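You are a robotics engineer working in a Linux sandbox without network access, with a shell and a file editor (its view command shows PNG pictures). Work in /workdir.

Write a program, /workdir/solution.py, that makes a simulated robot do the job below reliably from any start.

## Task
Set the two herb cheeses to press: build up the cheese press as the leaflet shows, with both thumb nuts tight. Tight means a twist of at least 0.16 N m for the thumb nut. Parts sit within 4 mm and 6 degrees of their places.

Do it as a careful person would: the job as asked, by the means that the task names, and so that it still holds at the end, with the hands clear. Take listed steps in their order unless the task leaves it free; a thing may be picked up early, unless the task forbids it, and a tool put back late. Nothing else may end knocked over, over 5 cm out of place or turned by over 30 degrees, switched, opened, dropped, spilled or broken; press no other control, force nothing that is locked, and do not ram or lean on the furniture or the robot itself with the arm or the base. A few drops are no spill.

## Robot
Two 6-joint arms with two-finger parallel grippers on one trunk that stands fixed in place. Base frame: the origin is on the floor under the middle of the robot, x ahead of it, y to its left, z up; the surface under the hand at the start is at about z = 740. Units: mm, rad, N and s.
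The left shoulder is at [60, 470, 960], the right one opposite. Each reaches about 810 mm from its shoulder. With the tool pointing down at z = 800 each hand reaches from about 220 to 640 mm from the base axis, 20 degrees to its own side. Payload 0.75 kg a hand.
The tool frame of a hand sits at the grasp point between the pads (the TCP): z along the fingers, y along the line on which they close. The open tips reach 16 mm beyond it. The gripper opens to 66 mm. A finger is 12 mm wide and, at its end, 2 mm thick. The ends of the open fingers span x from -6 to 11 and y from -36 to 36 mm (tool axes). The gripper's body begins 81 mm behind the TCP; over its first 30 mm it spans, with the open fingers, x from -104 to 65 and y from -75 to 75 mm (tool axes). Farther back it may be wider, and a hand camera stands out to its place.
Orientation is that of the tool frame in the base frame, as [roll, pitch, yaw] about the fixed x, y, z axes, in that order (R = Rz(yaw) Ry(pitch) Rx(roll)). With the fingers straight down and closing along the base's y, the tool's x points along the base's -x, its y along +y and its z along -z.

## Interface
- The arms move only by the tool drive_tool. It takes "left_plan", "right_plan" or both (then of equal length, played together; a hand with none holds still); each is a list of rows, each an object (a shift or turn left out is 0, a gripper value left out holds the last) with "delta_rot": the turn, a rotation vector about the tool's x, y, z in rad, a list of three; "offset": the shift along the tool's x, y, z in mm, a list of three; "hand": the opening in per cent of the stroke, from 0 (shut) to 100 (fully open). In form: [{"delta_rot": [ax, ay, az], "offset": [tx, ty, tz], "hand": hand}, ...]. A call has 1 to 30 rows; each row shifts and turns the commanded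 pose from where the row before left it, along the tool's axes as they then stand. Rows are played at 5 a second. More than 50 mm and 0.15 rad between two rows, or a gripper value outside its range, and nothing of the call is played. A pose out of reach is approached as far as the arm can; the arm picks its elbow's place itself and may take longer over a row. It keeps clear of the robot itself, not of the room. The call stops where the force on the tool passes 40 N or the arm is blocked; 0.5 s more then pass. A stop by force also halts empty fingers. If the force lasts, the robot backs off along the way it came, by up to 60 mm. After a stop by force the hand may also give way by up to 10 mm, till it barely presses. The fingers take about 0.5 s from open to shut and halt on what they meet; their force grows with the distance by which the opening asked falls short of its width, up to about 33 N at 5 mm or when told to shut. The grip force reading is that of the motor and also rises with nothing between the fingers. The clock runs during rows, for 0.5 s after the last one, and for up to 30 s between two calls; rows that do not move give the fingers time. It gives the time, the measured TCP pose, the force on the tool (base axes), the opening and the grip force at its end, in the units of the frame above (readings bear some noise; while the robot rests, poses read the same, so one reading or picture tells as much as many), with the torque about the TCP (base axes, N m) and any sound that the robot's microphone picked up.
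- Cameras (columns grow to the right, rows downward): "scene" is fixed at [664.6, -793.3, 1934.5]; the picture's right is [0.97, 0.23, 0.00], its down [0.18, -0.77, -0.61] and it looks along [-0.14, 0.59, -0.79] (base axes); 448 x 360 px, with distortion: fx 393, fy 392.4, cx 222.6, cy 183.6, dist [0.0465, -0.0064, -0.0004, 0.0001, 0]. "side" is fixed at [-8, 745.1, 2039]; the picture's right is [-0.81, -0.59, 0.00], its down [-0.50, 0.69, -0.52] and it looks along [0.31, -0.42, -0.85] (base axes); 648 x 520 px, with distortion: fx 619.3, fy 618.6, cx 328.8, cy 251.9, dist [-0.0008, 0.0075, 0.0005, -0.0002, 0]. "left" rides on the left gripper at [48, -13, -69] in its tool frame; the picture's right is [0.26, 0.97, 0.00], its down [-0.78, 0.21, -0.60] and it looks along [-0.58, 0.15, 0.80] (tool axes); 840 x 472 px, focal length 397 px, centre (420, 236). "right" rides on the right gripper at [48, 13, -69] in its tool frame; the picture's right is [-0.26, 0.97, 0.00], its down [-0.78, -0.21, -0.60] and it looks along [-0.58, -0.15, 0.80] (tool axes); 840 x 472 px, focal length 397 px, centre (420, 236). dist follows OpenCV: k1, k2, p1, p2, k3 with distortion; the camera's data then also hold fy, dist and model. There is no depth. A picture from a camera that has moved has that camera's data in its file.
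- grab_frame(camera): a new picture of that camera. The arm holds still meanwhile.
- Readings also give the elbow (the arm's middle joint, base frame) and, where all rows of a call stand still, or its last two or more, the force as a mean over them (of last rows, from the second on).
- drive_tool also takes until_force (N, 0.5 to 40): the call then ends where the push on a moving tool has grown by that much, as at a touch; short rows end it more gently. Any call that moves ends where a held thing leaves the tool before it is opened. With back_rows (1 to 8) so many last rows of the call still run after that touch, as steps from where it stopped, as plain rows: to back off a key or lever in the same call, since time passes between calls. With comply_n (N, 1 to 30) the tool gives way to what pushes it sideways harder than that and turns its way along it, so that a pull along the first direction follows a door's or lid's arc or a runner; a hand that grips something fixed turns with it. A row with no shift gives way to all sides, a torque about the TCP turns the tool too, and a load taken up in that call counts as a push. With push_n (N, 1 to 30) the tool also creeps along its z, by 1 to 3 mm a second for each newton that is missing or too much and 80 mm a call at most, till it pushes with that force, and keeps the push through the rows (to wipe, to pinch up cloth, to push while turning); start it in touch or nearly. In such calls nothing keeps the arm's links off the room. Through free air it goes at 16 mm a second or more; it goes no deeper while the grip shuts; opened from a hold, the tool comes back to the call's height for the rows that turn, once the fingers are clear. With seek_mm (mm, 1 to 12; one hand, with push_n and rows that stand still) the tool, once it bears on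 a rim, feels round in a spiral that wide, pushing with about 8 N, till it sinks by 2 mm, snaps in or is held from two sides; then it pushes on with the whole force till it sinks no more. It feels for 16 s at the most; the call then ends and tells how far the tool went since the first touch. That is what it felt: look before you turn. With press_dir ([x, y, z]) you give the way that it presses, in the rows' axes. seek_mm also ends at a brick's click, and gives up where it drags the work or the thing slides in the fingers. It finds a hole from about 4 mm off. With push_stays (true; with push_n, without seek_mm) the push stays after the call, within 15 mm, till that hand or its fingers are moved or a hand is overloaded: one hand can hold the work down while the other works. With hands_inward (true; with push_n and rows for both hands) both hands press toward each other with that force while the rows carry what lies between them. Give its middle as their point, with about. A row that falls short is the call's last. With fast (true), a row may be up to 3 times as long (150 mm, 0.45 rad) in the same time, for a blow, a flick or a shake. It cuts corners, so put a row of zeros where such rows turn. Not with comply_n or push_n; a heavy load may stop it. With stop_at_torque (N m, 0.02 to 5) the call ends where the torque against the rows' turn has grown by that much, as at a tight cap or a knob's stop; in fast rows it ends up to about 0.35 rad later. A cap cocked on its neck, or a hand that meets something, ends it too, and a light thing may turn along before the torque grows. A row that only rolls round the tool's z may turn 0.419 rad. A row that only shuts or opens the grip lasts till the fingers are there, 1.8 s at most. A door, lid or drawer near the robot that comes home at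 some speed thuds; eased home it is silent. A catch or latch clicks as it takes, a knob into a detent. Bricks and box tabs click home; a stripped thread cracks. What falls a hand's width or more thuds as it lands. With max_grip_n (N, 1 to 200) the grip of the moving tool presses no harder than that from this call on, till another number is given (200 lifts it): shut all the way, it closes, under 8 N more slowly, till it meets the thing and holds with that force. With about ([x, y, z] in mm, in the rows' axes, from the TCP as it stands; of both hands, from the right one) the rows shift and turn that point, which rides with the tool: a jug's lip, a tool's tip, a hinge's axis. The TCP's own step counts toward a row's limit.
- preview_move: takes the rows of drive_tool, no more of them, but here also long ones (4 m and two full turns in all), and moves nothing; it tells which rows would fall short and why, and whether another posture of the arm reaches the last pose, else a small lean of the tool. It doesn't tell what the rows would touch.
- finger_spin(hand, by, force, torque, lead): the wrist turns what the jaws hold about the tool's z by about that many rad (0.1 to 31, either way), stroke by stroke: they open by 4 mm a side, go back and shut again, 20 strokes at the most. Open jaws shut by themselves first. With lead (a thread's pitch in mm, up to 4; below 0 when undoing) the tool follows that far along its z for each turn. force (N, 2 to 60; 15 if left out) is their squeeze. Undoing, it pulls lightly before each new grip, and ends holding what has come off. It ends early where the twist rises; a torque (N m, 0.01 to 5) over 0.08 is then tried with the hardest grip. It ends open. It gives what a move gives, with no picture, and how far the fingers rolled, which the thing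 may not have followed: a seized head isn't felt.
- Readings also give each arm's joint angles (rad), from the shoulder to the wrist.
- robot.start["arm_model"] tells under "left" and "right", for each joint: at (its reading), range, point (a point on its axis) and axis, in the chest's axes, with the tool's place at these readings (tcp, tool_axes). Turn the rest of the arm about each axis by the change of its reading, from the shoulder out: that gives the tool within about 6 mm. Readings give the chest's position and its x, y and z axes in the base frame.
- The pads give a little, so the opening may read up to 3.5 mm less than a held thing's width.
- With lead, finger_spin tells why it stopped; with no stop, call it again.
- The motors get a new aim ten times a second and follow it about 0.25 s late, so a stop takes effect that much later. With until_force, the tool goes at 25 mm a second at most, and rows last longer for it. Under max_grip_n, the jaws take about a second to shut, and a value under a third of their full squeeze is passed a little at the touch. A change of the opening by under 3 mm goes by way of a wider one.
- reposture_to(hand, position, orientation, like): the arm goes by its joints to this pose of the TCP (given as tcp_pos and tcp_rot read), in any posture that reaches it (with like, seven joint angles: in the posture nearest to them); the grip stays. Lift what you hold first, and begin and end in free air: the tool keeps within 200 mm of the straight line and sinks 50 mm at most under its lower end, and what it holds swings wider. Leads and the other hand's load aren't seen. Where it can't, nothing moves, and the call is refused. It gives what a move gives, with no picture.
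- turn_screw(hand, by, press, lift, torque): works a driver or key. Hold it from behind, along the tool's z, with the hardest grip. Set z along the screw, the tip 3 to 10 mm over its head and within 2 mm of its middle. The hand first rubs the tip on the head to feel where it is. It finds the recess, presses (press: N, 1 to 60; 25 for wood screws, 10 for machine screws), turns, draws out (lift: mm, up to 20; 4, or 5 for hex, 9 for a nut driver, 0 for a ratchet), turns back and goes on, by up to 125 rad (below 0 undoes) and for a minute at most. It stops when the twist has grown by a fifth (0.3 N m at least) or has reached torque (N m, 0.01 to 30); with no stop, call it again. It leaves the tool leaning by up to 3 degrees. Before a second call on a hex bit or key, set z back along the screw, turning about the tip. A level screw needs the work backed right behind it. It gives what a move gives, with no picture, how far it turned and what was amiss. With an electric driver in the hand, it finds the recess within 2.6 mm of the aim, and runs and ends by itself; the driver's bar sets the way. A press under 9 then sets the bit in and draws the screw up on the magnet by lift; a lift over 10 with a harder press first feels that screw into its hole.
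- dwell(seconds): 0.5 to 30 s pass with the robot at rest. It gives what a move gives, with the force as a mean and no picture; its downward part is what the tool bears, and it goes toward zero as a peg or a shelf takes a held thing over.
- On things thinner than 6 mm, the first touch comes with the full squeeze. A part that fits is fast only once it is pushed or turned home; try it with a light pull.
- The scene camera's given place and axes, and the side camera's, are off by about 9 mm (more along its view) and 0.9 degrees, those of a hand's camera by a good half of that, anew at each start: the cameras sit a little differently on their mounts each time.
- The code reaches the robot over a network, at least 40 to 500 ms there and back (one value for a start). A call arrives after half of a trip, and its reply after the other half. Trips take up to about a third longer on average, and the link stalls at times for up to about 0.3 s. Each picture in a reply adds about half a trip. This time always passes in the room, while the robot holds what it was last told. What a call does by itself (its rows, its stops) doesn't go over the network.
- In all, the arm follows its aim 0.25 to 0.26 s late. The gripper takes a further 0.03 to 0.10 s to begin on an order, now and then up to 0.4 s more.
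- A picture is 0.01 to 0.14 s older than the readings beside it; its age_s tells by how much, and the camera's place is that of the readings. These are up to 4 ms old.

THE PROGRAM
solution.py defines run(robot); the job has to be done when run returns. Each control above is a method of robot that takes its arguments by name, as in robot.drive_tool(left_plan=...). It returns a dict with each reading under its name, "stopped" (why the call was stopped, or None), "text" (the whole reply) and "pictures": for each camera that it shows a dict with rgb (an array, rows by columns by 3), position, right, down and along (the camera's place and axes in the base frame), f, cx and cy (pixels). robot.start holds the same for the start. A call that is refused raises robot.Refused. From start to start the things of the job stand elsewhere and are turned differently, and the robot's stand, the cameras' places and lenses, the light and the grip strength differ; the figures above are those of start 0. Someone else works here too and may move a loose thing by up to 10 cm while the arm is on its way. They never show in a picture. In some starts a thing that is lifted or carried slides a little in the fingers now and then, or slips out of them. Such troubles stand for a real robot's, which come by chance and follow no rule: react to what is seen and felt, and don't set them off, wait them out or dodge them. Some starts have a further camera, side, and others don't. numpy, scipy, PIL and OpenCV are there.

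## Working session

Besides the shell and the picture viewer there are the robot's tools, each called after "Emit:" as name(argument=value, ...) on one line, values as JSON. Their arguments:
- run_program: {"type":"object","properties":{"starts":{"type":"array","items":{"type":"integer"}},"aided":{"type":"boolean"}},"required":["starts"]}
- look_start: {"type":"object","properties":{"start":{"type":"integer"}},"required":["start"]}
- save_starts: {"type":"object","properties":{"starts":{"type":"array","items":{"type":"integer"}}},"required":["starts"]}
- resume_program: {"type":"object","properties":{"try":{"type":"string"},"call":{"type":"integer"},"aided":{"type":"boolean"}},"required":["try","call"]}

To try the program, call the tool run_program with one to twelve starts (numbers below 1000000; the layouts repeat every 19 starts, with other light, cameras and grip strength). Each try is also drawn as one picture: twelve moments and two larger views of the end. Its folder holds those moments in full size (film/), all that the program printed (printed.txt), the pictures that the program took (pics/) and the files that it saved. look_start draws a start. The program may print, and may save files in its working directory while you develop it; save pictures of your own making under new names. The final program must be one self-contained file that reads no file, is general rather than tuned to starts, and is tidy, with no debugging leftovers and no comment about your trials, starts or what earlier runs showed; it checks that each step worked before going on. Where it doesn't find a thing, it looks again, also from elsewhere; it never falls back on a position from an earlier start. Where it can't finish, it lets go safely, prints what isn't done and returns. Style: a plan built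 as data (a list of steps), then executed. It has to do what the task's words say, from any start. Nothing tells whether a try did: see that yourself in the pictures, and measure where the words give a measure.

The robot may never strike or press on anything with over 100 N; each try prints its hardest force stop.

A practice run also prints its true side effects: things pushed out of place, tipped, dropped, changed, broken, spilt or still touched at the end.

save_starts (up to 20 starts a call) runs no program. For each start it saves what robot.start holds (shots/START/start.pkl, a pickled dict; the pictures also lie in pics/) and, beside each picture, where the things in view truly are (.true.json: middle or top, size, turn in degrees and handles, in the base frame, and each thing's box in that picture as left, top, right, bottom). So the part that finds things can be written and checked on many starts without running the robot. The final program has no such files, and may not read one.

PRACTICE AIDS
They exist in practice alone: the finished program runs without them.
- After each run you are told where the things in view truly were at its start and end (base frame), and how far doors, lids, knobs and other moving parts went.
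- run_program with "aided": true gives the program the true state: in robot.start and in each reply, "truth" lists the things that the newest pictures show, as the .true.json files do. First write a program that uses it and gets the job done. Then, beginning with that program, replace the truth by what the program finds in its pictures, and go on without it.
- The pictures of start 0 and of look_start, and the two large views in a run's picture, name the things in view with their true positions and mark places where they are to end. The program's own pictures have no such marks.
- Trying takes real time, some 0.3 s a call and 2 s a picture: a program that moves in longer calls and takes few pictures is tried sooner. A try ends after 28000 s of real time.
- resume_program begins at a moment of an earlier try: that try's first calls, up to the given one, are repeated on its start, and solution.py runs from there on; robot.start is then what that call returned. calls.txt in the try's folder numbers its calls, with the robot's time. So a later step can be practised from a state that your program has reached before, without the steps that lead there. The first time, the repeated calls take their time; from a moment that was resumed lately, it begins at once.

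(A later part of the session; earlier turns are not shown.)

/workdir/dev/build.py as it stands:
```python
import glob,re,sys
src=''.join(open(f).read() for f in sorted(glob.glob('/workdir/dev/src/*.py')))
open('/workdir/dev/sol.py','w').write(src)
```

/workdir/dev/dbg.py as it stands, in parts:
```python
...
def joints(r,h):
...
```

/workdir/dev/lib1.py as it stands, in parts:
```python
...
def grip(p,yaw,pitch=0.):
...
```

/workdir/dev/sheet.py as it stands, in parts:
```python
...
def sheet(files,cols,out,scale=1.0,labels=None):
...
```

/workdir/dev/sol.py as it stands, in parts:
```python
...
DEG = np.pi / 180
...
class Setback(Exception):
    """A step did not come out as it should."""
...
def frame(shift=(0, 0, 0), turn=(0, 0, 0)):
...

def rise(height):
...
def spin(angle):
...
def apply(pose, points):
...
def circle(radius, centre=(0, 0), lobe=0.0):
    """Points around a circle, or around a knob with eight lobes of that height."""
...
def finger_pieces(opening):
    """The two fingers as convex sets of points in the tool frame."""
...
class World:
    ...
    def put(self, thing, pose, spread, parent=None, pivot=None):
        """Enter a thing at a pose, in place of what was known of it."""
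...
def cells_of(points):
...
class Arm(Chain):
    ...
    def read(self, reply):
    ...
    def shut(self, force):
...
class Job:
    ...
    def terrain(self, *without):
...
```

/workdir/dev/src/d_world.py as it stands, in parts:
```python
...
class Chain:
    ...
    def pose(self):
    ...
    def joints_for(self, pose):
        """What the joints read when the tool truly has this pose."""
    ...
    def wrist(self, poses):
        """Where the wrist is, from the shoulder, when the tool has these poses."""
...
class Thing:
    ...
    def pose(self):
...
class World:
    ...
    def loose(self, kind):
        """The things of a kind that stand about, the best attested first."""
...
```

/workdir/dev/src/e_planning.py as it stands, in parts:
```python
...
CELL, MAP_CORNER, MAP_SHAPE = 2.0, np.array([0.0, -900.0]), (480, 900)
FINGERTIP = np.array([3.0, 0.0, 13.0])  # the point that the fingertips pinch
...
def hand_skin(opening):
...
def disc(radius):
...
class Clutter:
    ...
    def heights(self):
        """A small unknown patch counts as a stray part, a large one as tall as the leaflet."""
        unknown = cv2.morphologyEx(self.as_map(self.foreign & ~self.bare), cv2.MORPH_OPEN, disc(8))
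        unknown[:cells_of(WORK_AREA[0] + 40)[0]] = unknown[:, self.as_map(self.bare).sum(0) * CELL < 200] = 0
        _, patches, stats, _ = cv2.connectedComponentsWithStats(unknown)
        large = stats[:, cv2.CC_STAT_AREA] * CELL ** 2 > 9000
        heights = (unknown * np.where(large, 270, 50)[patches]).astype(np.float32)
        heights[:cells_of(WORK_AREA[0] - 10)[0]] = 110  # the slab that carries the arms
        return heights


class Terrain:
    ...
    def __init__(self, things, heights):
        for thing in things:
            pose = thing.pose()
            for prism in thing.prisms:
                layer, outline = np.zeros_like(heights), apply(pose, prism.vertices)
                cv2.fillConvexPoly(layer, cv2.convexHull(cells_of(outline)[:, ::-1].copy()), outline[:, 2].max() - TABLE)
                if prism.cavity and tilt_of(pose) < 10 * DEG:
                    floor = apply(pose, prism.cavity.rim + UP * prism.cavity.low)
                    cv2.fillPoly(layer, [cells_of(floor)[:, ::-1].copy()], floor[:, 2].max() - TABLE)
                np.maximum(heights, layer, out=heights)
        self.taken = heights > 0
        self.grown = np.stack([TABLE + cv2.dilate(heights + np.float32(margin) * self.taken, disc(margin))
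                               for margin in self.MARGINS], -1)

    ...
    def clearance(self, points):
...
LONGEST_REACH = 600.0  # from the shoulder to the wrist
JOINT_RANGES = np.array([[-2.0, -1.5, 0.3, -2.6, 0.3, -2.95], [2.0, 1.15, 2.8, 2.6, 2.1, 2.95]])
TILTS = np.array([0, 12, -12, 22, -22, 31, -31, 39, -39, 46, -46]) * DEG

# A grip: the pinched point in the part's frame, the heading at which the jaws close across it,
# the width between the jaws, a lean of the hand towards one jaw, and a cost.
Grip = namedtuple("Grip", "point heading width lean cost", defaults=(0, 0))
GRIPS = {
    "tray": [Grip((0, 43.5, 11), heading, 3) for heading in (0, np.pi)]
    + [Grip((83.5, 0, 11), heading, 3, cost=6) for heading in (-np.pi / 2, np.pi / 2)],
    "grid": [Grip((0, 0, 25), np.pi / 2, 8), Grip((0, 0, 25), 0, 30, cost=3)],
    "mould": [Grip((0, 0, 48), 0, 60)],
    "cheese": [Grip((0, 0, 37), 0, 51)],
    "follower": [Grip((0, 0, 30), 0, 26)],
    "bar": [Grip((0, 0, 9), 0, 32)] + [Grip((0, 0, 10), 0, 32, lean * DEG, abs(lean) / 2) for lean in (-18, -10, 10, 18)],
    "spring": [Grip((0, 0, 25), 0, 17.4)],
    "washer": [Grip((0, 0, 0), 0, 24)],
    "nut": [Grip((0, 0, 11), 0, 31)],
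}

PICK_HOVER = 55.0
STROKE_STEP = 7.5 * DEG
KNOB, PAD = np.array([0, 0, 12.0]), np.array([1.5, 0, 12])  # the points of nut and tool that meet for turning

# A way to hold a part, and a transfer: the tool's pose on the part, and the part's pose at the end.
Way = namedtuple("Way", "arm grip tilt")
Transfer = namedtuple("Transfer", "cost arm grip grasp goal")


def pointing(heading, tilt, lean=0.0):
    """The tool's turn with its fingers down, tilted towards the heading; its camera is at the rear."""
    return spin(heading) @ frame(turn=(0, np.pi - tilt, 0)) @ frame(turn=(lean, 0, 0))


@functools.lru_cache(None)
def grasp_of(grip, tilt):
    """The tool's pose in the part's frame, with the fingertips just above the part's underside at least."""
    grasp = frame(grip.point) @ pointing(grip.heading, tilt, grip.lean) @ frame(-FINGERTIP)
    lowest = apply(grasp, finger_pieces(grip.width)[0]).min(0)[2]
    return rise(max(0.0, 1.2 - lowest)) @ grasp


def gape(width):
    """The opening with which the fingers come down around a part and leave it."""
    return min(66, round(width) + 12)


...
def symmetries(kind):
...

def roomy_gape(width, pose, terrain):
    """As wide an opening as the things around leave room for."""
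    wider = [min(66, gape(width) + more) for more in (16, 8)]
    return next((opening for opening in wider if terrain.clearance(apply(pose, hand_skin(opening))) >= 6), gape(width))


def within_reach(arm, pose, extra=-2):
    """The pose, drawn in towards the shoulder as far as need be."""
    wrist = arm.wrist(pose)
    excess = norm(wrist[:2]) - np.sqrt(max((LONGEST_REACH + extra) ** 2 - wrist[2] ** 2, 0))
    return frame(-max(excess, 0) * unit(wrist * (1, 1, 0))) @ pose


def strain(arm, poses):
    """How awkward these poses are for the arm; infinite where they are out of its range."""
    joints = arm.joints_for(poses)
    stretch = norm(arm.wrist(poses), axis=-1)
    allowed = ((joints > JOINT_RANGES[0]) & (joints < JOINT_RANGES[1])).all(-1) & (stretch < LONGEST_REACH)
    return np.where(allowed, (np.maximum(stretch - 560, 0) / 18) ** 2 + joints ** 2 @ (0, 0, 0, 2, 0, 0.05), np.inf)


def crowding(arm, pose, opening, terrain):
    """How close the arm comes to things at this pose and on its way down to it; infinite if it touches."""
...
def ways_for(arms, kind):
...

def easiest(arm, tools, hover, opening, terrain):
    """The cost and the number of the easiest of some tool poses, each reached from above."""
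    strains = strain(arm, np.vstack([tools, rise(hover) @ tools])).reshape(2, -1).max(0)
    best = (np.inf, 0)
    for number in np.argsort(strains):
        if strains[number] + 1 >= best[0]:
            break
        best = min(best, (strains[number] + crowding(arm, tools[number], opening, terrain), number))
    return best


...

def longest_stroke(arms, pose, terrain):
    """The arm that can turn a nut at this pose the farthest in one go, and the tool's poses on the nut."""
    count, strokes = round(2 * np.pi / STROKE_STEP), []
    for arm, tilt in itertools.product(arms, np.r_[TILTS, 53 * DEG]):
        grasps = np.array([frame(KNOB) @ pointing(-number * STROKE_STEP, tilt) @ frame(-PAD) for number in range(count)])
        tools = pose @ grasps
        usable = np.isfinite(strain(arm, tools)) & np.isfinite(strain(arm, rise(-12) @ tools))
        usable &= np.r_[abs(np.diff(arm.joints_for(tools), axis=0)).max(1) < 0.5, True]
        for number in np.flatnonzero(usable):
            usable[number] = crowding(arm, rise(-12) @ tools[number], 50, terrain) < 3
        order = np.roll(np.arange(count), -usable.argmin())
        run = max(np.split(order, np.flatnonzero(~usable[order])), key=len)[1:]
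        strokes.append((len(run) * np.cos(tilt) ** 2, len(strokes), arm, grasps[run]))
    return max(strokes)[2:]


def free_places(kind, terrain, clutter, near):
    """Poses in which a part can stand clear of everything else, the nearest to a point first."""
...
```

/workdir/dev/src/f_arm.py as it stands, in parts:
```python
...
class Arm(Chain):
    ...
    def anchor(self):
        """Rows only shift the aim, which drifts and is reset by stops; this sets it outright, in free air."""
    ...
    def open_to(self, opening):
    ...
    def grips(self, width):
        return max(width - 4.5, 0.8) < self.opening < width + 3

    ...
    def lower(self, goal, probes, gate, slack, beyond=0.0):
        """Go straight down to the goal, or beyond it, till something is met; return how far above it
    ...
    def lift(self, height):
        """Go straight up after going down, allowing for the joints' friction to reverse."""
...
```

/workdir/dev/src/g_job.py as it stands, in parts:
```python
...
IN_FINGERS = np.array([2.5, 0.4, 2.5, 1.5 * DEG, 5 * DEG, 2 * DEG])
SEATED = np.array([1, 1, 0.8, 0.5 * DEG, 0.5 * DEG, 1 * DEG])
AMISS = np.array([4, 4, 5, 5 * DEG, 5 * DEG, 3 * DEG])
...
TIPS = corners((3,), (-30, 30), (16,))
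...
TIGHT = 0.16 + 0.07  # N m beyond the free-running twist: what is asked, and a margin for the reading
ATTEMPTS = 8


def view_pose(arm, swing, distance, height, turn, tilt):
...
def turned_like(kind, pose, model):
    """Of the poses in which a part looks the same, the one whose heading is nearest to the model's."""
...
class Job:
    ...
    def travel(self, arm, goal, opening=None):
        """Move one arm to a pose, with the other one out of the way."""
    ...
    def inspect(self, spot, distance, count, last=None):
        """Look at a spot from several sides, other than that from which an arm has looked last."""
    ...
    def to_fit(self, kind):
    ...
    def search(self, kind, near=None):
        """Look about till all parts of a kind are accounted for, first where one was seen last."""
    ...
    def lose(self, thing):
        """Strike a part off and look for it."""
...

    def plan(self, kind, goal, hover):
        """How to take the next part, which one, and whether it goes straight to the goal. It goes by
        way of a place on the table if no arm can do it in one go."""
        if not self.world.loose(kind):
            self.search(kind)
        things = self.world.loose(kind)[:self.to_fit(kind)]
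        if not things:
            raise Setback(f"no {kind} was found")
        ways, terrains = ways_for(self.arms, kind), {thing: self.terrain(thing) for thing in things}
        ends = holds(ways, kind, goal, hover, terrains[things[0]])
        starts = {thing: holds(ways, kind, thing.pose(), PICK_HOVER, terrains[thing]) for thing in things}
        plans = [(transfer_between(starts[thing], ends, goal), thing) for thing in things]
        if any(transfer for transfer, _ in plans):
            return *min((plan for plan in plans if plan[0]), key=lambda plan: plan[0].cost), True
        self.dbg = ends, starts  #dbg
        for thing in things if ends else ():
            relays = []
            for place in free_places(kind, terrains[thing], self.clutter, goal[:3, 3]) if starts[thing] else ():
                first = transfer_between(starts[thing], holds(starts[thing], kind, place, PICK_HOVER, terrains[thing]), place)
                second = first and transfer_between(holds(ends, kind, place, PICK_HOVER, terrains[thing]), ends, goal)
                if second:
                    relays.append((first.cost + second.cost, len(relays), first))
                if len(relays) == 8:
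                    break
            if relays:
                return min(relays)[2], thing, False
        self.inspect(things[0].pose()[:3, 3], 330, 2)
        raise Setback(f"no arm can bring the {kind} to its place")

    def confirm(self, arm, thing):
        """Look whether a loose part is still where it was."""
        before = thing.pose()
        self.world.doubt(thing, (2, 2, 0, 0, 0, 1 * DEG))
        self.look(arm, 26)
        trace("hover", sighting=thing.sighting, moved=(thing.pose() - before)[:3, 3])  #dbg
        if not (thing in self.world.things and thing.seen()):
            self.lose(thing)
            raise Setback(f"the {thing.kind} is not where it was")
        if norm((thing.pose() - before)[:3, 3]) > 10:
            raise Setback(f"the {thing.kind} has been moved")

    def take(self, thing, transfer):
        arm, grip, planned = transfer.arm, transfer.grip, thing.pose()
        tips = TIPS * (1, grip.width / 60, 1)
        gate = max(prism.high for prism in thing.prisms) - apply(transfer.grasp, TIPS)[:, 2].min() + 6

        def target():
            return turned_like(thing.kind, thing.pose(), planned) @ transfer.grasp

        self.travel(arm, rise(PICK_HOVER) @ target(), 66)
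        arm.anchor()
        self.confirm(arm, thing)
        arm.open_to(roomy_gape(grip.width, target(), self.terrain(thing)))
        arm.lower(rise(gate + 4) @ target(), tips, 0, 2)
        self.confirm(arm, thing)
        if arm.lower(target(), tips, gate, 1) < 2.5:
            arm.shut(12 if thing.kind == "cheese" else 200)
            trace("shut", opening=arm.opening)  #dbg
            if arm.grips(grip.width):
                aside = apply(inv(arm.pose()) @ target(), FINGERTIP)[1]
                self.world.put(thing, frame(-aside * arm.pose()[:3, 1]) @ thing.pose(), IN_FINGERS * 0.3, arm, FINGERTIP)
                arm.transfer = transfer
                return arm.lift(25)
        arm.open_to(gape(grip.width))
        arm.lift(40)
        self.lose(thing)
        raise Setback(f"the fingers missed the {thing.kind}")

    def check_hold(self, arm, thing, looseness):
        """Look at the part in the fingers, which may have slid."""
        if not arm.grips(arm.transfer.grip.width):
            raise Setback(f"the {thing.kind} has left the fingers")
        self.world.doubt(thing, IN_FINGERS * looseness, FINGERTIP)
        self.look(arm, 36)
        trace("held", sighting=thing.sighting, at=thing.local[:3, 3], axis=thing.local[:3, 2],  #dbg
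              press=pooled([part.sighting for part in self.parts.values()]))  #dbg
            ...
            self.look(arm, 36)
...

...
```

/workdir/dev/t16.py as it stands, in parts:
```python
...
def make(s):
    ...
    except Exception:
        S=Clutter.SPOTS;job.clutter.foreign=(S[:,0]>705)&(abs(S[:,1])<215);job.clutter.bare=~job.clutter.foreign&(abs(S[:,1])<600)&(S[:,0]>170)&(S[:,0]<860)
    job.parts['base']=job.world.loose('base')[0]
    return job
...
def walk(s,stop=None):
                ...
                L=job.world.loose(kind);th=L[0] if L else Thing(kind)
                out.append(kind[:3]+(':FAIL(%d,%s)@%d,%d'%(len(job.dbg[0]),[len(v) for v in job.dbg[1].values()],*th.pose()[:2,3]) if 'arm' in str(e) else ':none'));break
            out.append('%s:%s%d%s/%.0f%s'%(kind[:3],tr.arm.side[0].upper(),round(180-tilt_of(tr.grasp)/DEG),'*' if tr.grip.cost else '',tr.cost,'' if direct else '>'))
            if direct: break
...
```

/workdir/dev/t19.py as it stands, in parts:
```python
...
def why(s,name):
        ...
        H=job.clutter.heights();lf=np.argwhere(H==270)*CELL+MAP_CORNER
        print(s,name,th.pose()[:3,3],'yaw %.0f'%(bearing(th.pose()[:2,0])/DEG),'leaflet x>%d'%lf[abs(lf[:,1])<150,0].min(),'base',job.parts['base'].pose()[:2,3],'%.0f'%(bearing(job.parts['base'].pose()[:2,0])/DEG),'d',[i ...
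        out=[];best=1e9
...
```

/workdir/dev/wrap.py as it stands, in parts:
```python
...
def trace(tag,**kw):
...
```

View /workdir/start0/pics/000_side.png

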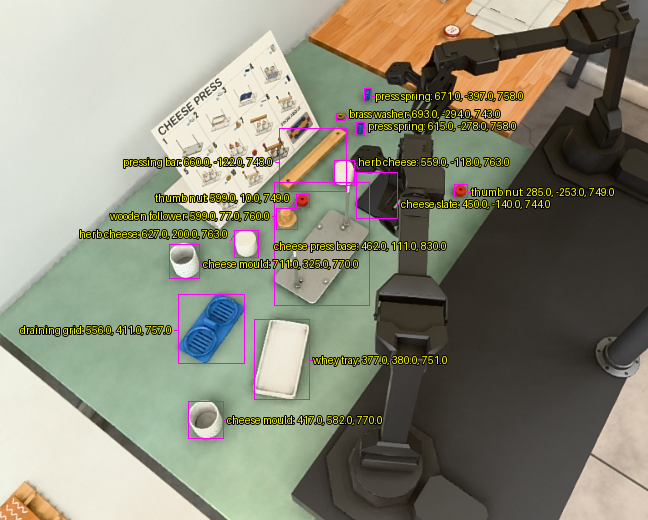

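```bash
cd /workdir/dev; python - <<'E'
import re
p='src/e_planning.py';s=open(p).read()
s=s.replace('''        """A small unknown patch counts as a stray part, a large one as tall as the leaflet."""''','''        """A small unknown patch counts as a stray part, a large one as the leaflet, which leans back."""''')
s=s.replace('''        heights = (unknown * np.where(large, 270, 50)[patches]).astype(np.float32)
''','''        slope = np.minimum(20 + 2.6 * CELL * np.cumsum(unknown, 0), 270)
        heights = (unknown * np.where(large[patches], slope, 50)).astype(np.float32)
''')
s=s.replace("JOINT_RANGES = np.array([[-2.0, -1.5, 0.3, -2.6, 0.3, -2.95], [2.0, 1.15, 2.8, 2.6, 2.1, 2.95]])","JOINT_RANGES = np.array([[-2.0, -1.5, 0.3, -2.6, 0.15, -2.95], [2.0, 1.205, 2.8, 2.6, 2.1, 2.95]])")
s=s.replace("TILTS = np.array([0, 12, -12, 22, -22, 31, -31, 39, -39, 46, -46]) * DEG","TILTS = np.array([0, 12, -12, 22, -22, 31, -31, 38, -38, 44, -44, 49, -49, 54]) * DEG")
s=s.replace('''    "bar": [Grip((0, 0, 9), 0, 32)] + [Grip((0, 0, 10), 0, 32, lean * DEG, abs(lean) / 2) for lean in (-18, -10, 10, 18)],''','''    "bar": [Grip((along, 0, 9), 0, 32, cost=abs(along) / 8) for along in (0, -25, 25, -50, 50, -75, 75)],''')
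s=s.replace('''    return np.where(allowed, (np.maximum(stretch - 560, 0) / 18) ** 2 + joints ** 2 @ (0, 0, 0, 2, 0, 0.05), np.inf)''','''    near_limits = np.maximum([(stretch - 560) / 18, (joints[..., 1] - 1.1) / 0.04, (0.4 - joints[..., 4]) / 0.1], 0)
    return np.where(allowed, (near_limits ** 2).sum(0) + joints ** 2 @ (0, 0, 0, 2, 0, 0.05), np.inf)''')
s=s.replace("np.r_[TILTS, 53 * DEG]","TILTS")
open(p,'w').write(s)
E
python build.py; sed -i 's/S\[:,0\]>705/S[:,0]>735/' t16.py
export OMP_NUM_THREADS=1; (timeout 500 python t16.py 0 1 4 5 7 10 > /tmp/a.out &  timeout 500 python t16.py 12 14 15 16 17 18 > /tmp/b.out; wait); cat /tmp/a.out /tmp/b.out
```

```text
0 19s tra:L0/4 gri:L0/2 mou:L0/3 mou:L31/5 che:L22/7 che:R44/17 fol:L31/6 fol:R38/10 bar:FAIL(78,[0])@660,-122 spr:R22/4> spr:L0/4 spr:R31/6 was:R31/5> was:L0/4 was:none nut:R22/4> nut:L0/3 nut:FAIL(22,[0])@599,10 arc:L0/45 arc:L31/18
1 15s tra:L0/4 gri:L12/3 mou:L0/3 mou:L12/3 che:R0/4 che:R12/5 fol:R0/3 fol:R31/5 bar:L38*/30 spr:R12/4 spr:R31/7 was:R12/4 was:R31/7 nut:R12/3 nut:R31/6 arc:R0/45 arc:R31/16
4 14s tra:L0/2> tra:R12/4 gri:L31/5 mou:L31/6 mou:L38/8 che:R0/4 che:R22/7 fol:R0/3 fol:R22/4 bar:R12/6 spr:R31/6 spr:R49/14 was:R0/4 was:R38/9 nut:R0/3 nut:R38/8 arc:R0/45 arc:L38/14
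5 12s tra:L0/4 gri:FAIL(28,[0])@646,56 mou:L0/3 mou:L31/5 che:R22/7 che:R22/7 fol:R22/4 fol:R22/4 bar:FAIL(50,[0])@719,-275 spr:R38/7 spr:R22/5 was:R31/7 was:R22/5 nut:R31/6 nut:R22/4 arc:L0/45 arc:R22/18
7 12s tra:L0/2> tra:R12/4 gri:L0/2> gri:R22/4 mou:L44/11 mou:L44/20 che:R22/7 che:R12/5 fol:R22/5 fol:R38/9 bar:R31*/12 spr:R44/9 spr:R31/6 was:R38/10 was:R12/4 nut:R44/8 nut:R12/3 arc:L22/15 arc:R0/45
10 15s tra:L12/5 gri:L54*/22> gri:L12/3 mou:L22/4 mou:L12/5 che:R0/4 che:R49/17 fol:R22/4 fol:R22/6 bar:R0/2 spr:R22/5 spr:R31/7 was:R12/5 was:R0/4 nut:R22/4 nut:R0/3 arc:R12/21 arc:R0/45
12 14s tra:L12/3> tra:R12/4 gri:L22*/6> gri:R22/4 mou:L38/8 mou:L38/10 che:R31/8 che:R38/11 fol:R31/6 fol:R12/4 bar:R22/13 spr:R44/11 spr:R12/4 was:R44/10 was:R12/4 nut:R44/8 nut:R12/3 arc:L22/20 arc:R0/45
14 11s tra:L12/8 gri:L31/8 mou:L31/7 mou:L31/8 che:R31/8 che:R12/5 fol:R31/5 fol:R12/4 bar:R31*/11 spr:L22/6 spr:R12/5 was:R44/12 was:R12/4 nut:R44/11 nut:R38/7 arc:L22/21 arc:R0/45
15 16s tra:L0/4 gri:L22/4 mou:L12/3 mou:L0/3 che:R22/7 che:L49/26 fol:R22/4 fol:R22/4 bar:FAIL(81,[0])@736,-383 spr:R38/8 spr:R22/5 was:R38/8 was:R22/5 nut:R38/7 nut:R12/4 arc:L31/15 arc:L0/45
16 14s tra:L0/2> tra:R0/4 gri:L49*/21> gri:R0/3 mou:L38/8 mou:L38/11 che:R0/4 che:R12/4 fol:R0/2 fol:L49/16 bar:R22*/14 spr:R0/4 spr:R31/7 was:R0/4 was:R22/7 nut:R0/3 nut:R31/6 arc:R0/45 arc:R31/17
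17 10s tra:L0/4 gri:L12*/8 mou:L0/3 mou:L22/4 che:R31/8 che:R38/10 fol:L22/4 fol:L44/11 bar:FAIL(64,[0])@672,-266 spr:R31/7 spr:R49/14 was:R31/6 was:R44/16 nut:L22/4 nut:R44/13 arc:L22/18 arc:L0/45
18 15s tra:L0/4 gri:L12/4 mou:L0/3 mou:L22/3 che:R31/8 che:R31/8 fol:L22/4 fol:R38/7 bar:R22*/11> bar:L0/2 spr:R44/10 spr:R31/6 was:R44/11 was:R31/7 nut:R44/9 nut:R31/5 arc:L0/45 arc:L22/16
```

```bash
cd /workdir/dev; sed -i "s/^for s,n in .*/for a in sys.argv[1:]: why(*a.split(':'))/" t19.py; sed -i 's/H==270/H>=60/; s/lf\[abs(lf\[:,1\])<150,0\]/lf[(abs(lf[:,1])<150)\&(lf[:,0]>400),0]/' t19.py
export OMP_NUM_THREADS=1; (timeout 500 python t19.py 0:bar "0:second nut" 5:grid > /tmp/a.out &  timeout 500 python t19.py 5:bar 15:bar 17:bar > /tmp/b.out; wait); cat /tmp/a.out /tmp/b.out
cat > top.py <<'E'
from t16 import *
def top(job):
    H=job.terrain().grown[...,0]-TABLE
    im=cv2.applyColorMap(np.clip(np.sqrt(H/270)*255,0,255).astype(np.uint8),cv2.COLORMAP_TURBO)
    for a in job.arms:
        c=cells_of(SHOULDERS[a.side])
        for r in (600,700): cv2.circle(im,(int(c[1]),int(c[0])),r//2,(255,255,255),1)
    return im[80:440,120:780][::-1,::-1].copy()
if __name__=='__main__':
    sheet([top(make(s)) for s in sys.argv[1:]],3,'/workdir/view/a.png',0.8,sys.argv[1:])
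E
python top.py 0 1 4 5 7 10 15 16 17
```

```text
0 bar [ 660. -122.  740.] yaw -93 leaflet x>736 base [462. 111.] -88 d [842, 693]
   min stretch 602
0 second nut [599.  10. 740.] yaw -102 leaflet x>736 base [462. 111.] -88 d [708, 721]
   min stretch 545 
     r-49 hand -3(h0 [-104.  -24.  -98.]) fore -95(h12) low -1 
     r54 hand -3(h0 [ 65. -32. -58.]) fore -85(h12) low -1 
     l38 hand 6(h130 [  41.  -50. -160.]) fore 33(h200) low 25
5 grid [646.  56. 740.] yaw 109 leaflet x>750 base [377.  59.] -45 d [717, 787]
   min stretch 592
5 bar [ 719. -275.  740.] yaw -39 leaflet x>750 base [377.  59.] -45 d [994, 687]
   min stretch 590
15 bar [ 736. -383.  740.] yaw -115 leaflet x>736 base [402.  43.] 171 d [1088, 681]
   min stretch 594
17 bar [ 672. -266.  740.] yaw 94 leaflet x>750 base [403. 104.] 119 d [957, 645]
   min stretch 625
```

View /workdir/view/a.png

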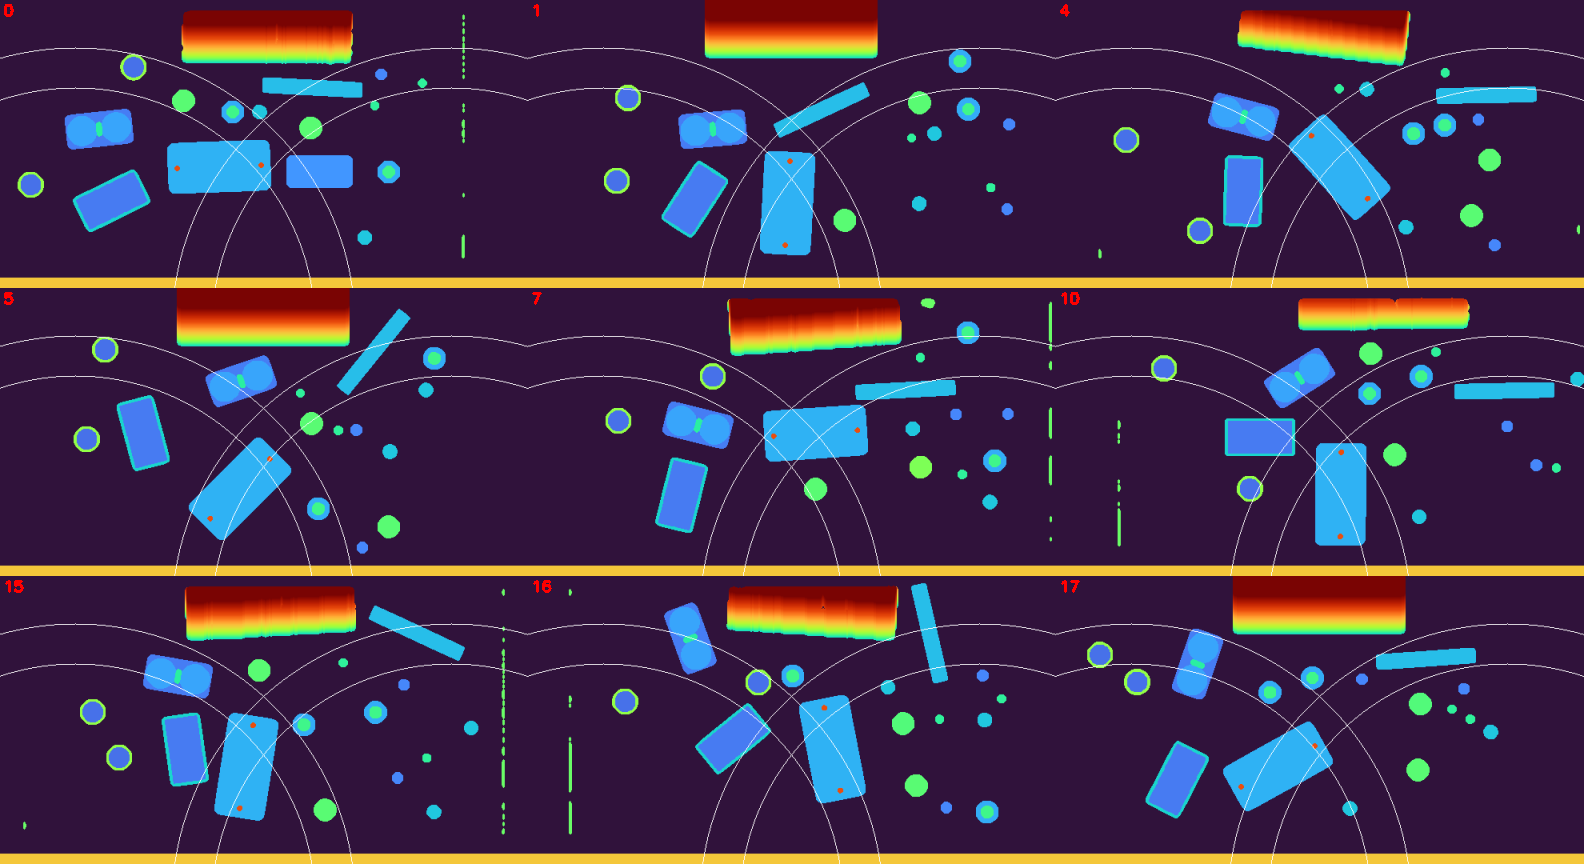

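```bash
cd /workdir/dev; python - <<'E'
p='src/e_planning.py';s=open(p).read()
a=s.index("# A grip: the pinched point");b=s.index("def gape(width)")
s=s[:a]+'''# A grip: the pinched point in the part's frame, the heading at which the jaws close across it,
# the width between the jaws, and a cost.
Grip = namedtuple("Grip", "point heading width cost", defaults=(0,))
GRIPS = {
    "tray": [Grip((0, 43.5, 11), heading, 3) for heading in (0, np.pi)]
    + [Grip((83.5, 0, 11), heading, 3, 6) for heading in (-np.pi / 2, np.pi / 2)],
    "grid": [Grip((0, 0, 25), np.pi / 2, 8), Grip((0, 0, 25), 0, 30, 3)],
    "mould": [Grip((0, 0, 48), 0, 60)],
    "cheese": [Grip((0, 0, 37), 0, 51)],
    "follower": [Grip((0, 0, 30), 0, 26)],
    "bar": [Grip((along, 0, 7), 0, 32, (along / 20) ** 2) for along in (0, -20, 20, -40, 40, -60, 60)],
    "spring": [Grip((0, 0, 25), 0, 17.4)],
    "washer": [Grip((0, 0, 0), 0, 24)],
    "nut": [Grip((0, 0, 11), 0, 31)],
}
# Turns in degrees by which the hand may come askew to a far part, which yields as the jaws shut.
SQUARE = (0, 0, 0)
SLANTS = {"grid": [(0, 0, turn) for turn in (-20, -10, 10, 20)], "bar": [(turn, 0, 0) for turn in (-16, -9, 9, 16)]}

PICK_HOVER = 55.0
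STROKE_STEP = 7.5 * DEG
KNOB, PAD = np.array([0, 0, 12.0]), np.array([1.5, 0, 12])  # the points of nut and tool that meet for turning

Way = namedtuple("Way", "arm grip tilt")
# A hold at some pose: the turn that is applied to the symmetric part, and the hand's slant.
Hold = namedtuple("Hold", "cost turn slant")
# A transfer: the tool's pose on the part before and after the jaws shut, and the part's pose at the end.
Transfer = namedtuple("Transfer", "cost arm grip slant approach grasp goal")


def pointing(heading, tilt):
    """The tool's turn with its fingers down, tilted towards the heading; its camera is at the rear."""
    return spin(heading) @ frame(turn=(0, np.pi - tilt, 0))


@functools.lru_cache(None)
def grasp_of(grip, tilt, slant=SQUARE):
    """The tool's pose in the part's frame, with the fingertips just above the part's underside at least."""
    grasp = frame(grip.point, np.radians(slant)) @ pointing(grip.heading, tilt) @ frame(-FINGERTIP)
    lowest = apply(grasp, np.vstack(finger_pieces(grip.width)))[:, 2].min()
    return rise(max(0.0, (0.0 if slant[0] else 1.2) - lowest)) @ grasp


'''+s[b:]
a=s.index("def easiest(");b=s.index("def longest_stroke")
s=s[:a]+'''def easiest(arm, tools, hover, opening, terrain, costs=0):
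    """The cost and the number of the easiest of some tool poses, each reached from above."""
    strains = costs + strain(arm, np.vstack([tools, rise(hover) @ tools])).reshape(2, -1).max(0)
    best = (np.inf, 0)
    for number in np.argsort(strains):
        if strains[number] + 1 >= best[0]:
            break
        best = min(best, (strains[number] + crowding(arm, tools[number], opening, terrain), number))
    return best


def holds(ways, kind, pose, hover, terrain, slants=()):
    """The easiest hold for each way in which a part can be held at this pose."""
    rim = KINDS[kind].prisms[0].rim + 4 * UP
    choices = list(itertools.product(symmetries(kind), [SQUARE] + [
        slant for slant in slants if terrain.clearance(apply(pose @ spin(slant[2] * DEG), rim))]))
    found = {}
    for way in ways:
        tools = np.array([pose @ turn @ grasp_of(way.grip, way.tilt, slant) for turn, slant in choices])
        cost, number = easiest(way.arm, tools, hover, gape(way.grip.width), terrain,
                               norm([slant for _, slant in choices], axis=1) * 0.8)
        if cost < np.inf:
            found[way] = Hold(cost, *choices[number])
    return found


def transfer_between(starts, ends, goal):
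    """The easiest transfer, given the holds at its start and at its end; None if they share no way."""
    transfers = [Transfer(start.cost + ends[way].cost + way.grip.cost + (way.tilt / (20 * DEG)) ** 2, way.arm, way.grip,
                          start.slant, start.turn @ grasp_of(way.grip, way.tilt, start.slant),
                          start.turn @ grasp_of(way.grip, way.tilt), goal @ ends[way].turn @ inv(start.turn))
                 for way, start in starts.items() if way in ends]
    return min(transfers, key=lambda transfer: transfer.cost, default=None)


'''+s[b:]
s=s.replace('''        self.grown = np.stack([TABLE + cv2.dilate(heights + np.float32(margin) * self.taken, disc(margin))
                               for margin in self.MARGINS], -1)''','''        self.grown = np.stack([TABLE + cv2.dilate(np.where(self.taken, heights + margin, np.float32(-3)), disc(margin))
                               for margin in self.MARGINS], -1)''')
open(p,'w').write(s)
E
grep -n "transfer\.\|holds(" src/g_job.py
```

```text
184:        ends = holds(ways, kind, goal, hover, terrains[things[0]])
185:        starts = {thing: holds(ways, kind, thing.pose(), PICK_HOVER, terrains[thing]) for thing in things}
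193:                first = transfer_between(starts[thing], holds(starts[thing], kind, place, PICK_HOVER, terrains[thing]), place)
194:                second = first and transfer_between(holds(ends, kind, place, PICK_HOVER, terrains[thing]), ends, goal)
217:        arm, grip, planned = transfer.arm, transfer.grip, thing.pose()
219:        gate = max(prism.high for prism in thing.prisms) - apply(transfer.grasp, TIPS)[:, 2].min() + 6
222:            return turned_like(thing.kind, thing.pose(), planned) @ transfer.grasp
245:        if not arm.grips(arm.transfer.grip.width):
260:        cost, number = easiest(arm, tools, hover, gape(arm.transfer.grip.width), self.terrain())
300:        arm.open_to(roomy_gape(arm.transfer.grip.width, arm.pose(), self.terrain()))
340:        trace("plan", arm=transfer.arm.side, cost=transfer.cost, direct=direct,  #dbg
341:              tilt=180 - tilt_of(transfer.grasp) / DEG, at=thing.pose()[:3, 3])  #dbg
342:        arm, tool = transfer.arm, transfer.goal @ transfer.grasp
430:            elif not arm.grips(arm.transfer.grip.width):
```

```bash
cd /workdir/dev; python - <<'E'
p='src/g_job.py';s=open(p).read()
a=s.index("    def plan(self, kind");b=s.index("    def confirm(")
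s=s[:a]+'''    def relay(self, thing, starts, ends, goal, terrain):
        """The cost of the easiest way to the goal by way of a place on the table, and its first transfer."""
        relays = []
        for place in free_places(thing.kind, terrain, self.clutter, goal[:3, 3]) if starts and ends else ():
            first = transfer_between(starts, holds(starts, thing.kind, place, PICK_HOVER, terrain), place)
            second = first and transfer_between(holds(ends, thing.kind, place, PICK_HOVER, terrain), ends, goal)
            if second:
                relays.append((first.cost + second.cost + DETOUR, first))
            if len(relays) == 8:
                break
        return min(relays, key=lambda relay: relay[0], default=(np.inf, None))

    def plan(self, kind, goal, hover):
        """How to take the next part, which one, and whether it goes straight to the goal."""
        if not self.world.loose(kind):
            self.search(kind)
        things = self.world.loose(kind)[:self.to_fit(kind)]
        if not things:
            raise Setback(f"no {kind} was found")
        ways, plans = ways_for(self.arms, kind), []
        ends = holds(ways, kind, goal, hover, self.terrain(things[0]))
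        for thing in things:
            terrain = self.terrain(thing)
            starts = holds(ways, kind, thing.pose(), PICK_HOVER, terrain, SLANTS.get(kind, ()))
            self.dbg = ends, starts  #dbg
            transfer = transfer_between({way: hold for way, hold in starts.items() if not hold.slant[0]}, ends, goal)
            plans.append((transfer.cost if transfer else np.inf, transfer, thing, True))
            if min(plan[0] for plan in plans) > 3 * DETOUR:
                plans.append((*self.relay(thing, starts, ends, goal, terrain), thing, False))
        cost, *plan = min(plans, key=lambda plan: plan[0])
        if cost == np.inf:
            self.inspect(things[0].pose()[:3, 3], 330, 2)
            raise Setback(f"no arm can bring the {kind} to its place")
        return plan

'''+s[b:]
s=s.replace('''ATTEMPTS = 8
''','''ATTEMPTS = 8
DETOUR = 5.0  # the cost of setting a part down on its way
''')
a=s.index("    def take(self");b=s.index("    def check_hold(")
s=s[:a]+'''    def take(self, thing, transfer):
        arm, grip, planned = transfer.arm, transfer.grip, thing.pose()
        tips = TIPS * (1, grip.width / 60, 1)
        gate = max(prism.high for prism in thing.prisms) - apply(transfer.approach, tips)[:, 2].min() + 6

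        def target():
            return turned_like(thing.kind, thing.pose(), planned) @ transfer.approach

        self.travel(arm, rise(PICK_HOVER) @ target(), 66)
        arm.anchor()
        self.confirm(arm, thing)
        arm.open_to(roomy_gape(grip.width, target(), self.terrain(thing)))
        arm.lower(rise(gate + 4) @ target(), tips, 0, 2)
        self.confirm(arm, thing)
        short = arm.lower(target(), tips, gate, 1, 1.5 if transfer.slant[0] else 0)
        trace("down", short=short)  #dbg
        if short < 3:
            arm.shut(12 if thing.kind == "cheese" else 200)
            trace("shut", opening=arm.opening)  #dbg
            if arm.grips(grip.width):
                aside = apply(inv(arm.pose()) @ target(), FINGERTIP)[1]
                held = frame(-aside * arm.pose()[:3, 1]) @ target() @ inv(transfer.grasp)
                self.world.put(thing, held, IN_FINGERS * 0.3 + YIELDED * norm(transfer.slant), arm, FINGERTIP)
                arm.transfer = transfer
                return arm.lift(25)
        arm.open_to(gape(grip.width))
        arm.lift(40)
        self.lose(thing)
        raise Setback(f"the fingers missed the {thing.kind}")

'''+s[b:]
s=s.replace('''SEATED = np''','''YIELDED = np.array([0.1, 0.1, 0.1, 0.4 * DEG, 0.2 * DEG, 0.3 * DEG])  # for each degree of the hand's slant
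SEATED = np''')
open(p,'w').write(s)
p='src/f_arm.py';s=open(p).read()
s=s.replace("< self.opening < width + 3","< self.opening < width + 4.5")
open(p,'w').write(s)
p='src/e_planning.py';s=open(p).read()
a=s.index("def roomy_gape");b=s.index("def within_reach")
s=s[:a]+'''def roomy_gape(width, pose, terrain):
    """As wide an opening as the things around leave room for; a hand that leans to one jaw keeps it narrow."""
    wider = [min(66, gape(width) + more) for more in (16, 8) if abs(pose[2, 1]) < 0.1]
    return next((opening for opening in wider if terrain.clearance(apply(pose, hand_skin(opening))) >= 6), gape(width))


'''+s[b:]
open(p,'w').write(s)
p='t16.py';s=open(p).read()
s=s.replace("':FAIL(%d,%s)@%d,%d'%(len(job.dbg[0]),[len(v) for v in job.dbg[1].values()],","':FAIL(%d,%s)@%d,%d'%(len(job.dbg[0]),len(job.dbg[1]),")
s=s.replace("'*' if tr.grip.cost else '',","('*%d'%tr.grip.point[0] if tr.grip.cost else '')+('s%d'%sum(tr.slant) if any(tr.slant) else ''),")
open(p,'w').write(s)
E
python build.py
export OMP_NUM_THREADS=1; (timeout 560 python t16.py 0 1 4 5 7 10 > /tmp/a.out &  timeout 560 python t16.py 12 14 15 16 17 18 > /tmp/b.out; wait); cat /tmp/a.out /tmp/b.out
```

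```text
0 35s tra:L0/4 gri:L0/2 mou:L0/3 mou:L31/5 che:L22/7 che:R12/3> che:L12/4 fol:L31/6 fol:R38/10 bar:R31*40s16/25> bar:L12/3 spr:R22/4> spr:L0/4 spr:R31/6 was:R31/5> was:L0/4 was:none nut:R22/4> nut:L0/3 nut:FAIL(22,0)@599,10 arc:L0/45 arc:L31/18
1 22s tra:L0/4 gri:L12/3 mou:L0/3 mou:L12/3 che:R0/4 che:R12/5 fol:R0/3 fol:R31/5 bar:L44*60/36 spr:R12/4 spr:R31/7 was:R12/4 was:R31/7 nut:R12/3 nut:R31/6 arc:R0/45 arc:R31/16
4 17s tra:L0/2> tra:R12/4 gri:L31/5 mou:L31/6 mou:L38/8 che:R0/4 che:R22/7 fol:R0/3 fol:R22/4 bar:R12/6 spr:R31/6 spr:R49/14 was:R0/4 was:R38/9 nut:R0/3 nut:R38/8 arc:R0/45 arc:L38/14
5 22s tra:L0/4 gri:L44*0s20/29> gri:L0/2 mou:L0/3 mou:L31/5 che:R22/7 che:R22/7 fol:R22/4 fol:R22/4 bar:R31*20s-16/22> bar:L12/3 spr:R38/7 spr:R22/5 was:R31/7 was:R22/5 nut:R31/6 nut:R22/4 arc:L0/45 arc:R22/18
7 17s tra:L0/2> tra:R12/4 gri:L0/2> gri:R22/4 mou:L44/11 mou:L31/5> mou:R12/5 che:R22/7 che:R12/5 fol:R22/5 fol:R38/9 bar:R22*20/10 spr:R44/9 spr:R31/6 was:R38/10 was:R12/4 nut:R44/8 nut:R12/3 arc:L22/15 arc:R0/45
10 20s tra:L12/5 gri:L54*0/22> gri:L12/3 mou:L22/4 mou:L12/5 che:R0/4 che:R49/17 fol:R22/4 fol:R22/6 bar:R0/2 spr:R22/5 spr:R31/7 was:R12/5 was:R0/4 nut:R22/4 nut:R0/3 arc:R12/21 arc:R0/45
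12 19s tra:L12/3> tra:R12/4 gri:L22*0/6> gri:R22/4 mou:L38/8 mou:L38/10 che:R31/8 che:R38/11 fol:R31/6 fol:R12/4 bar:R22*20/11 spr:R44/11 spr:R12/4 was:R44/10 was:R12/4 nut:R44/8 nut:R12/3 arc:L22/20 arc:R0/45
14 16s tra:L12/8 gri:L31/8 mou:L31/7 mou:L31/8 che:R31/8 che:R12/5 fol:R31/5 fol:R12/4 bar:R31*20/9 spr:L22/6 spr:R12/5 was:R44/12 was:R12/4 nut:R44/11 nut:R38/7 arc:L22/21 arc:R0/45
15 26s tra:L0/4 gri:L22/4 mou:L12/3 mou:L0/3 che:R22/7 che:L49/26 fol:R22/4 fol:R22/4 bar:R31*20s16/21> bar:R38*20/15 spr:R38/8 spr:R22/5 was:R38/8 was:R22/5 nut:R38/7 nut:R12/4 arc:L31/15 arc:L0/45
16 16s tra:L0/2> tra:R0/4 gri:L44s20/29 mou:L38/8 mou:L38/11 che:R0/4 che:R12/4 fol:R0/2 fol:L49/16 bar:R38*20/15 spr:R0/4 spr:R31/7 was:R0/4 was:R22/7 nut:R0/3 nut:R31/6 arc:R0/45 arc:R31/17
17 29s tra:L0/4 gri:L12*0/8 mou:L0/3 mou:L22/4 che:R31/8 che:R38/10 fol:L22/4 fol:L44/11 bar:R12s16/18> bar:L0/3 spr:R31/7 spr:R49/14 was:R31/6 was:R0/2> was:L0/4 nut:L22/4 nut:R44/13 arc:L22/18 arc:L0/45
18 21s tra:L0/4 gri:L12/4 mou:L0/3 mou:L22/3 che:R31/8 che:R31/8 fol:L22/4 fol:R38/7 bar:R22*20/10> bar:L0/2 spr:R44/10 spr:R31/6 was:R44/11 was:R31/7 nut:R44/9 nut:R31/5 arc:L0/45 arc:L22/16
```

```bash
cd /workdir/dev; cat > t20.py <<'E'
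from t16 import *
for name in ('tray','bar','second nut'):
    job,st=walk(0,name)
    th=[t for t in job.world.loose('nut') if t.pose()[0,3]>500][0];ter=job.terrain(th)
    H=holds(ways_for(job.arms,'nut'),'nut',th.pose(),PICK_HOVER,ter)
    print(name,[(w.arm.side[0],round(w.tilt/DEG),round(h.cost)) for w,h in H.items()])
for way in ways_for(job.arms[1:],'nut'):
    if way.tilt<.6: continue
    tools=th.pose()@symmetries('nut')@grasp_of(way.grip,way.tilt)
    stn=strain(way.arm,np.vstack([tools,rise(55)@tools])).reshape(2,-1)
    for k in np.flatnonzero(norm(way.arm.wrist(tools),axis=1)<600):
        sk=hand_skin(43);P=apply(tools[k],sk);r,c=cells_of(P).T;lack=ter.grown[r,c,0]-P[:,2];i=lack.argmax()
        print(round(way.tilt/DEG),k,stn[:,k].round(),way.arm.joints_for(tools[k]),'lack %.0f'%lack[i],sk[i],P[i],crowding(way.arm,tools[k],43,ter))
E
OMP_NUM_THREADS=1 timeout 300 python t20.py
```

```text
tray [('l', -38, 13), ('l', -44, 9), ('r', 44, 8), ('r', -44, 6)]
bar [('r', 44, 13), ('r', -44, 6), ('r', 49, 12)]
second nut []
38 9 [inf  6.] [ 0.76  1.26  0.55 -0.18  0.68  0.29] lack 47 [  45.   50. -111.] [479.99  -7.67 822.86] inf
38 10 [inf  6.] [ 0.7   1.26  0.57  0.13  0.66 -0.21] lack 35 [  22.     75.   -108.27] [483.29  -6.43 834.87] inf
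44 8 [inf  6.] [ 0.83  1.27  0.6  -0.59  0.66  0.87] lack 129 [ 65.    32.   -91.64] [477.57   4.19 783.2 ] inf
44 9 [6. 1.] [ 0.77  1.18  0.77 -0.31  0.45  0.42] lack 85 [  22.   75. -111.] [474.45  18.54 827.  ] inf
44 10 [5. 1.] [ 0.7   1.18  0.78  0.23  0.43 -0.31] lack 56 [ 22.    75.   -93.27] [484.72  -4.83 814.25] inf
44 11 [inf  4.] [ 0.64  1.25  0.64  0.56  0.62 -0.82] lack -8 [ 7.8 21.5 16.5] [579.38  18.85 745.15] 1.1111111111111112
49 8 [inf  2.] [ 0.84  1.22  0.74 -0.81  0.55  1.09] lack 144 [ 65.    32.   -84.91] [480.15   5.03 768.44] inf
49 9 [3. 1.] [ 0.77  1.15  0.89 -0.53  0.29  0.64] lack 100 [  22.     68.18 -101.45] [478.97  13.35 811.75] inf
49 10 [4. 1.] [ 0.7   1.14  0.9   0.41  0.27 -0.49] lack 64 [ 22.    75.   -93.27] [481.26  -8.68 806.38] inf
49 11 [inf  2.] [ 0.63  1.21  0.77  0.8   0.5  -1.05] lack -8 [ 7.8 21.5 16.5] [579.61  19.31 745.08] 2.357032331383033
54 8 [10.  2.] [ 0.85  1.2   0.83 -1.09  0.48  1.37] lack 154 [ 65.    32.   -84.91] [479.12   4.7  758.39] inf
54 9 [7. 4.] [ 0.77  1.13  0.98 -1.04  0.19  1.15] lack 116 [  22.     68.18 -108.27] [470.22   7.66 806.91] inf
54 10 [inf  5.] [ 0.69  1.13  0.99  0.94  0.14 -1.02] lack 79 [ 22.  75. -81.] [484.91  -4.63 790.88] inf
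54 11 [8. 2.] [ 0.62  1.19  0.86  1.1   0.43 -1.36] lack -6 [ 65. -32. -58.] [584.89 -88.18 742.57] inf
54 12 [inf inf] [ 0.56  1.36  0.5   0.97  0.79 -1.35] lack -6 [ 65. -32. -58.] [610.78 -88.48 742.57] inf
```

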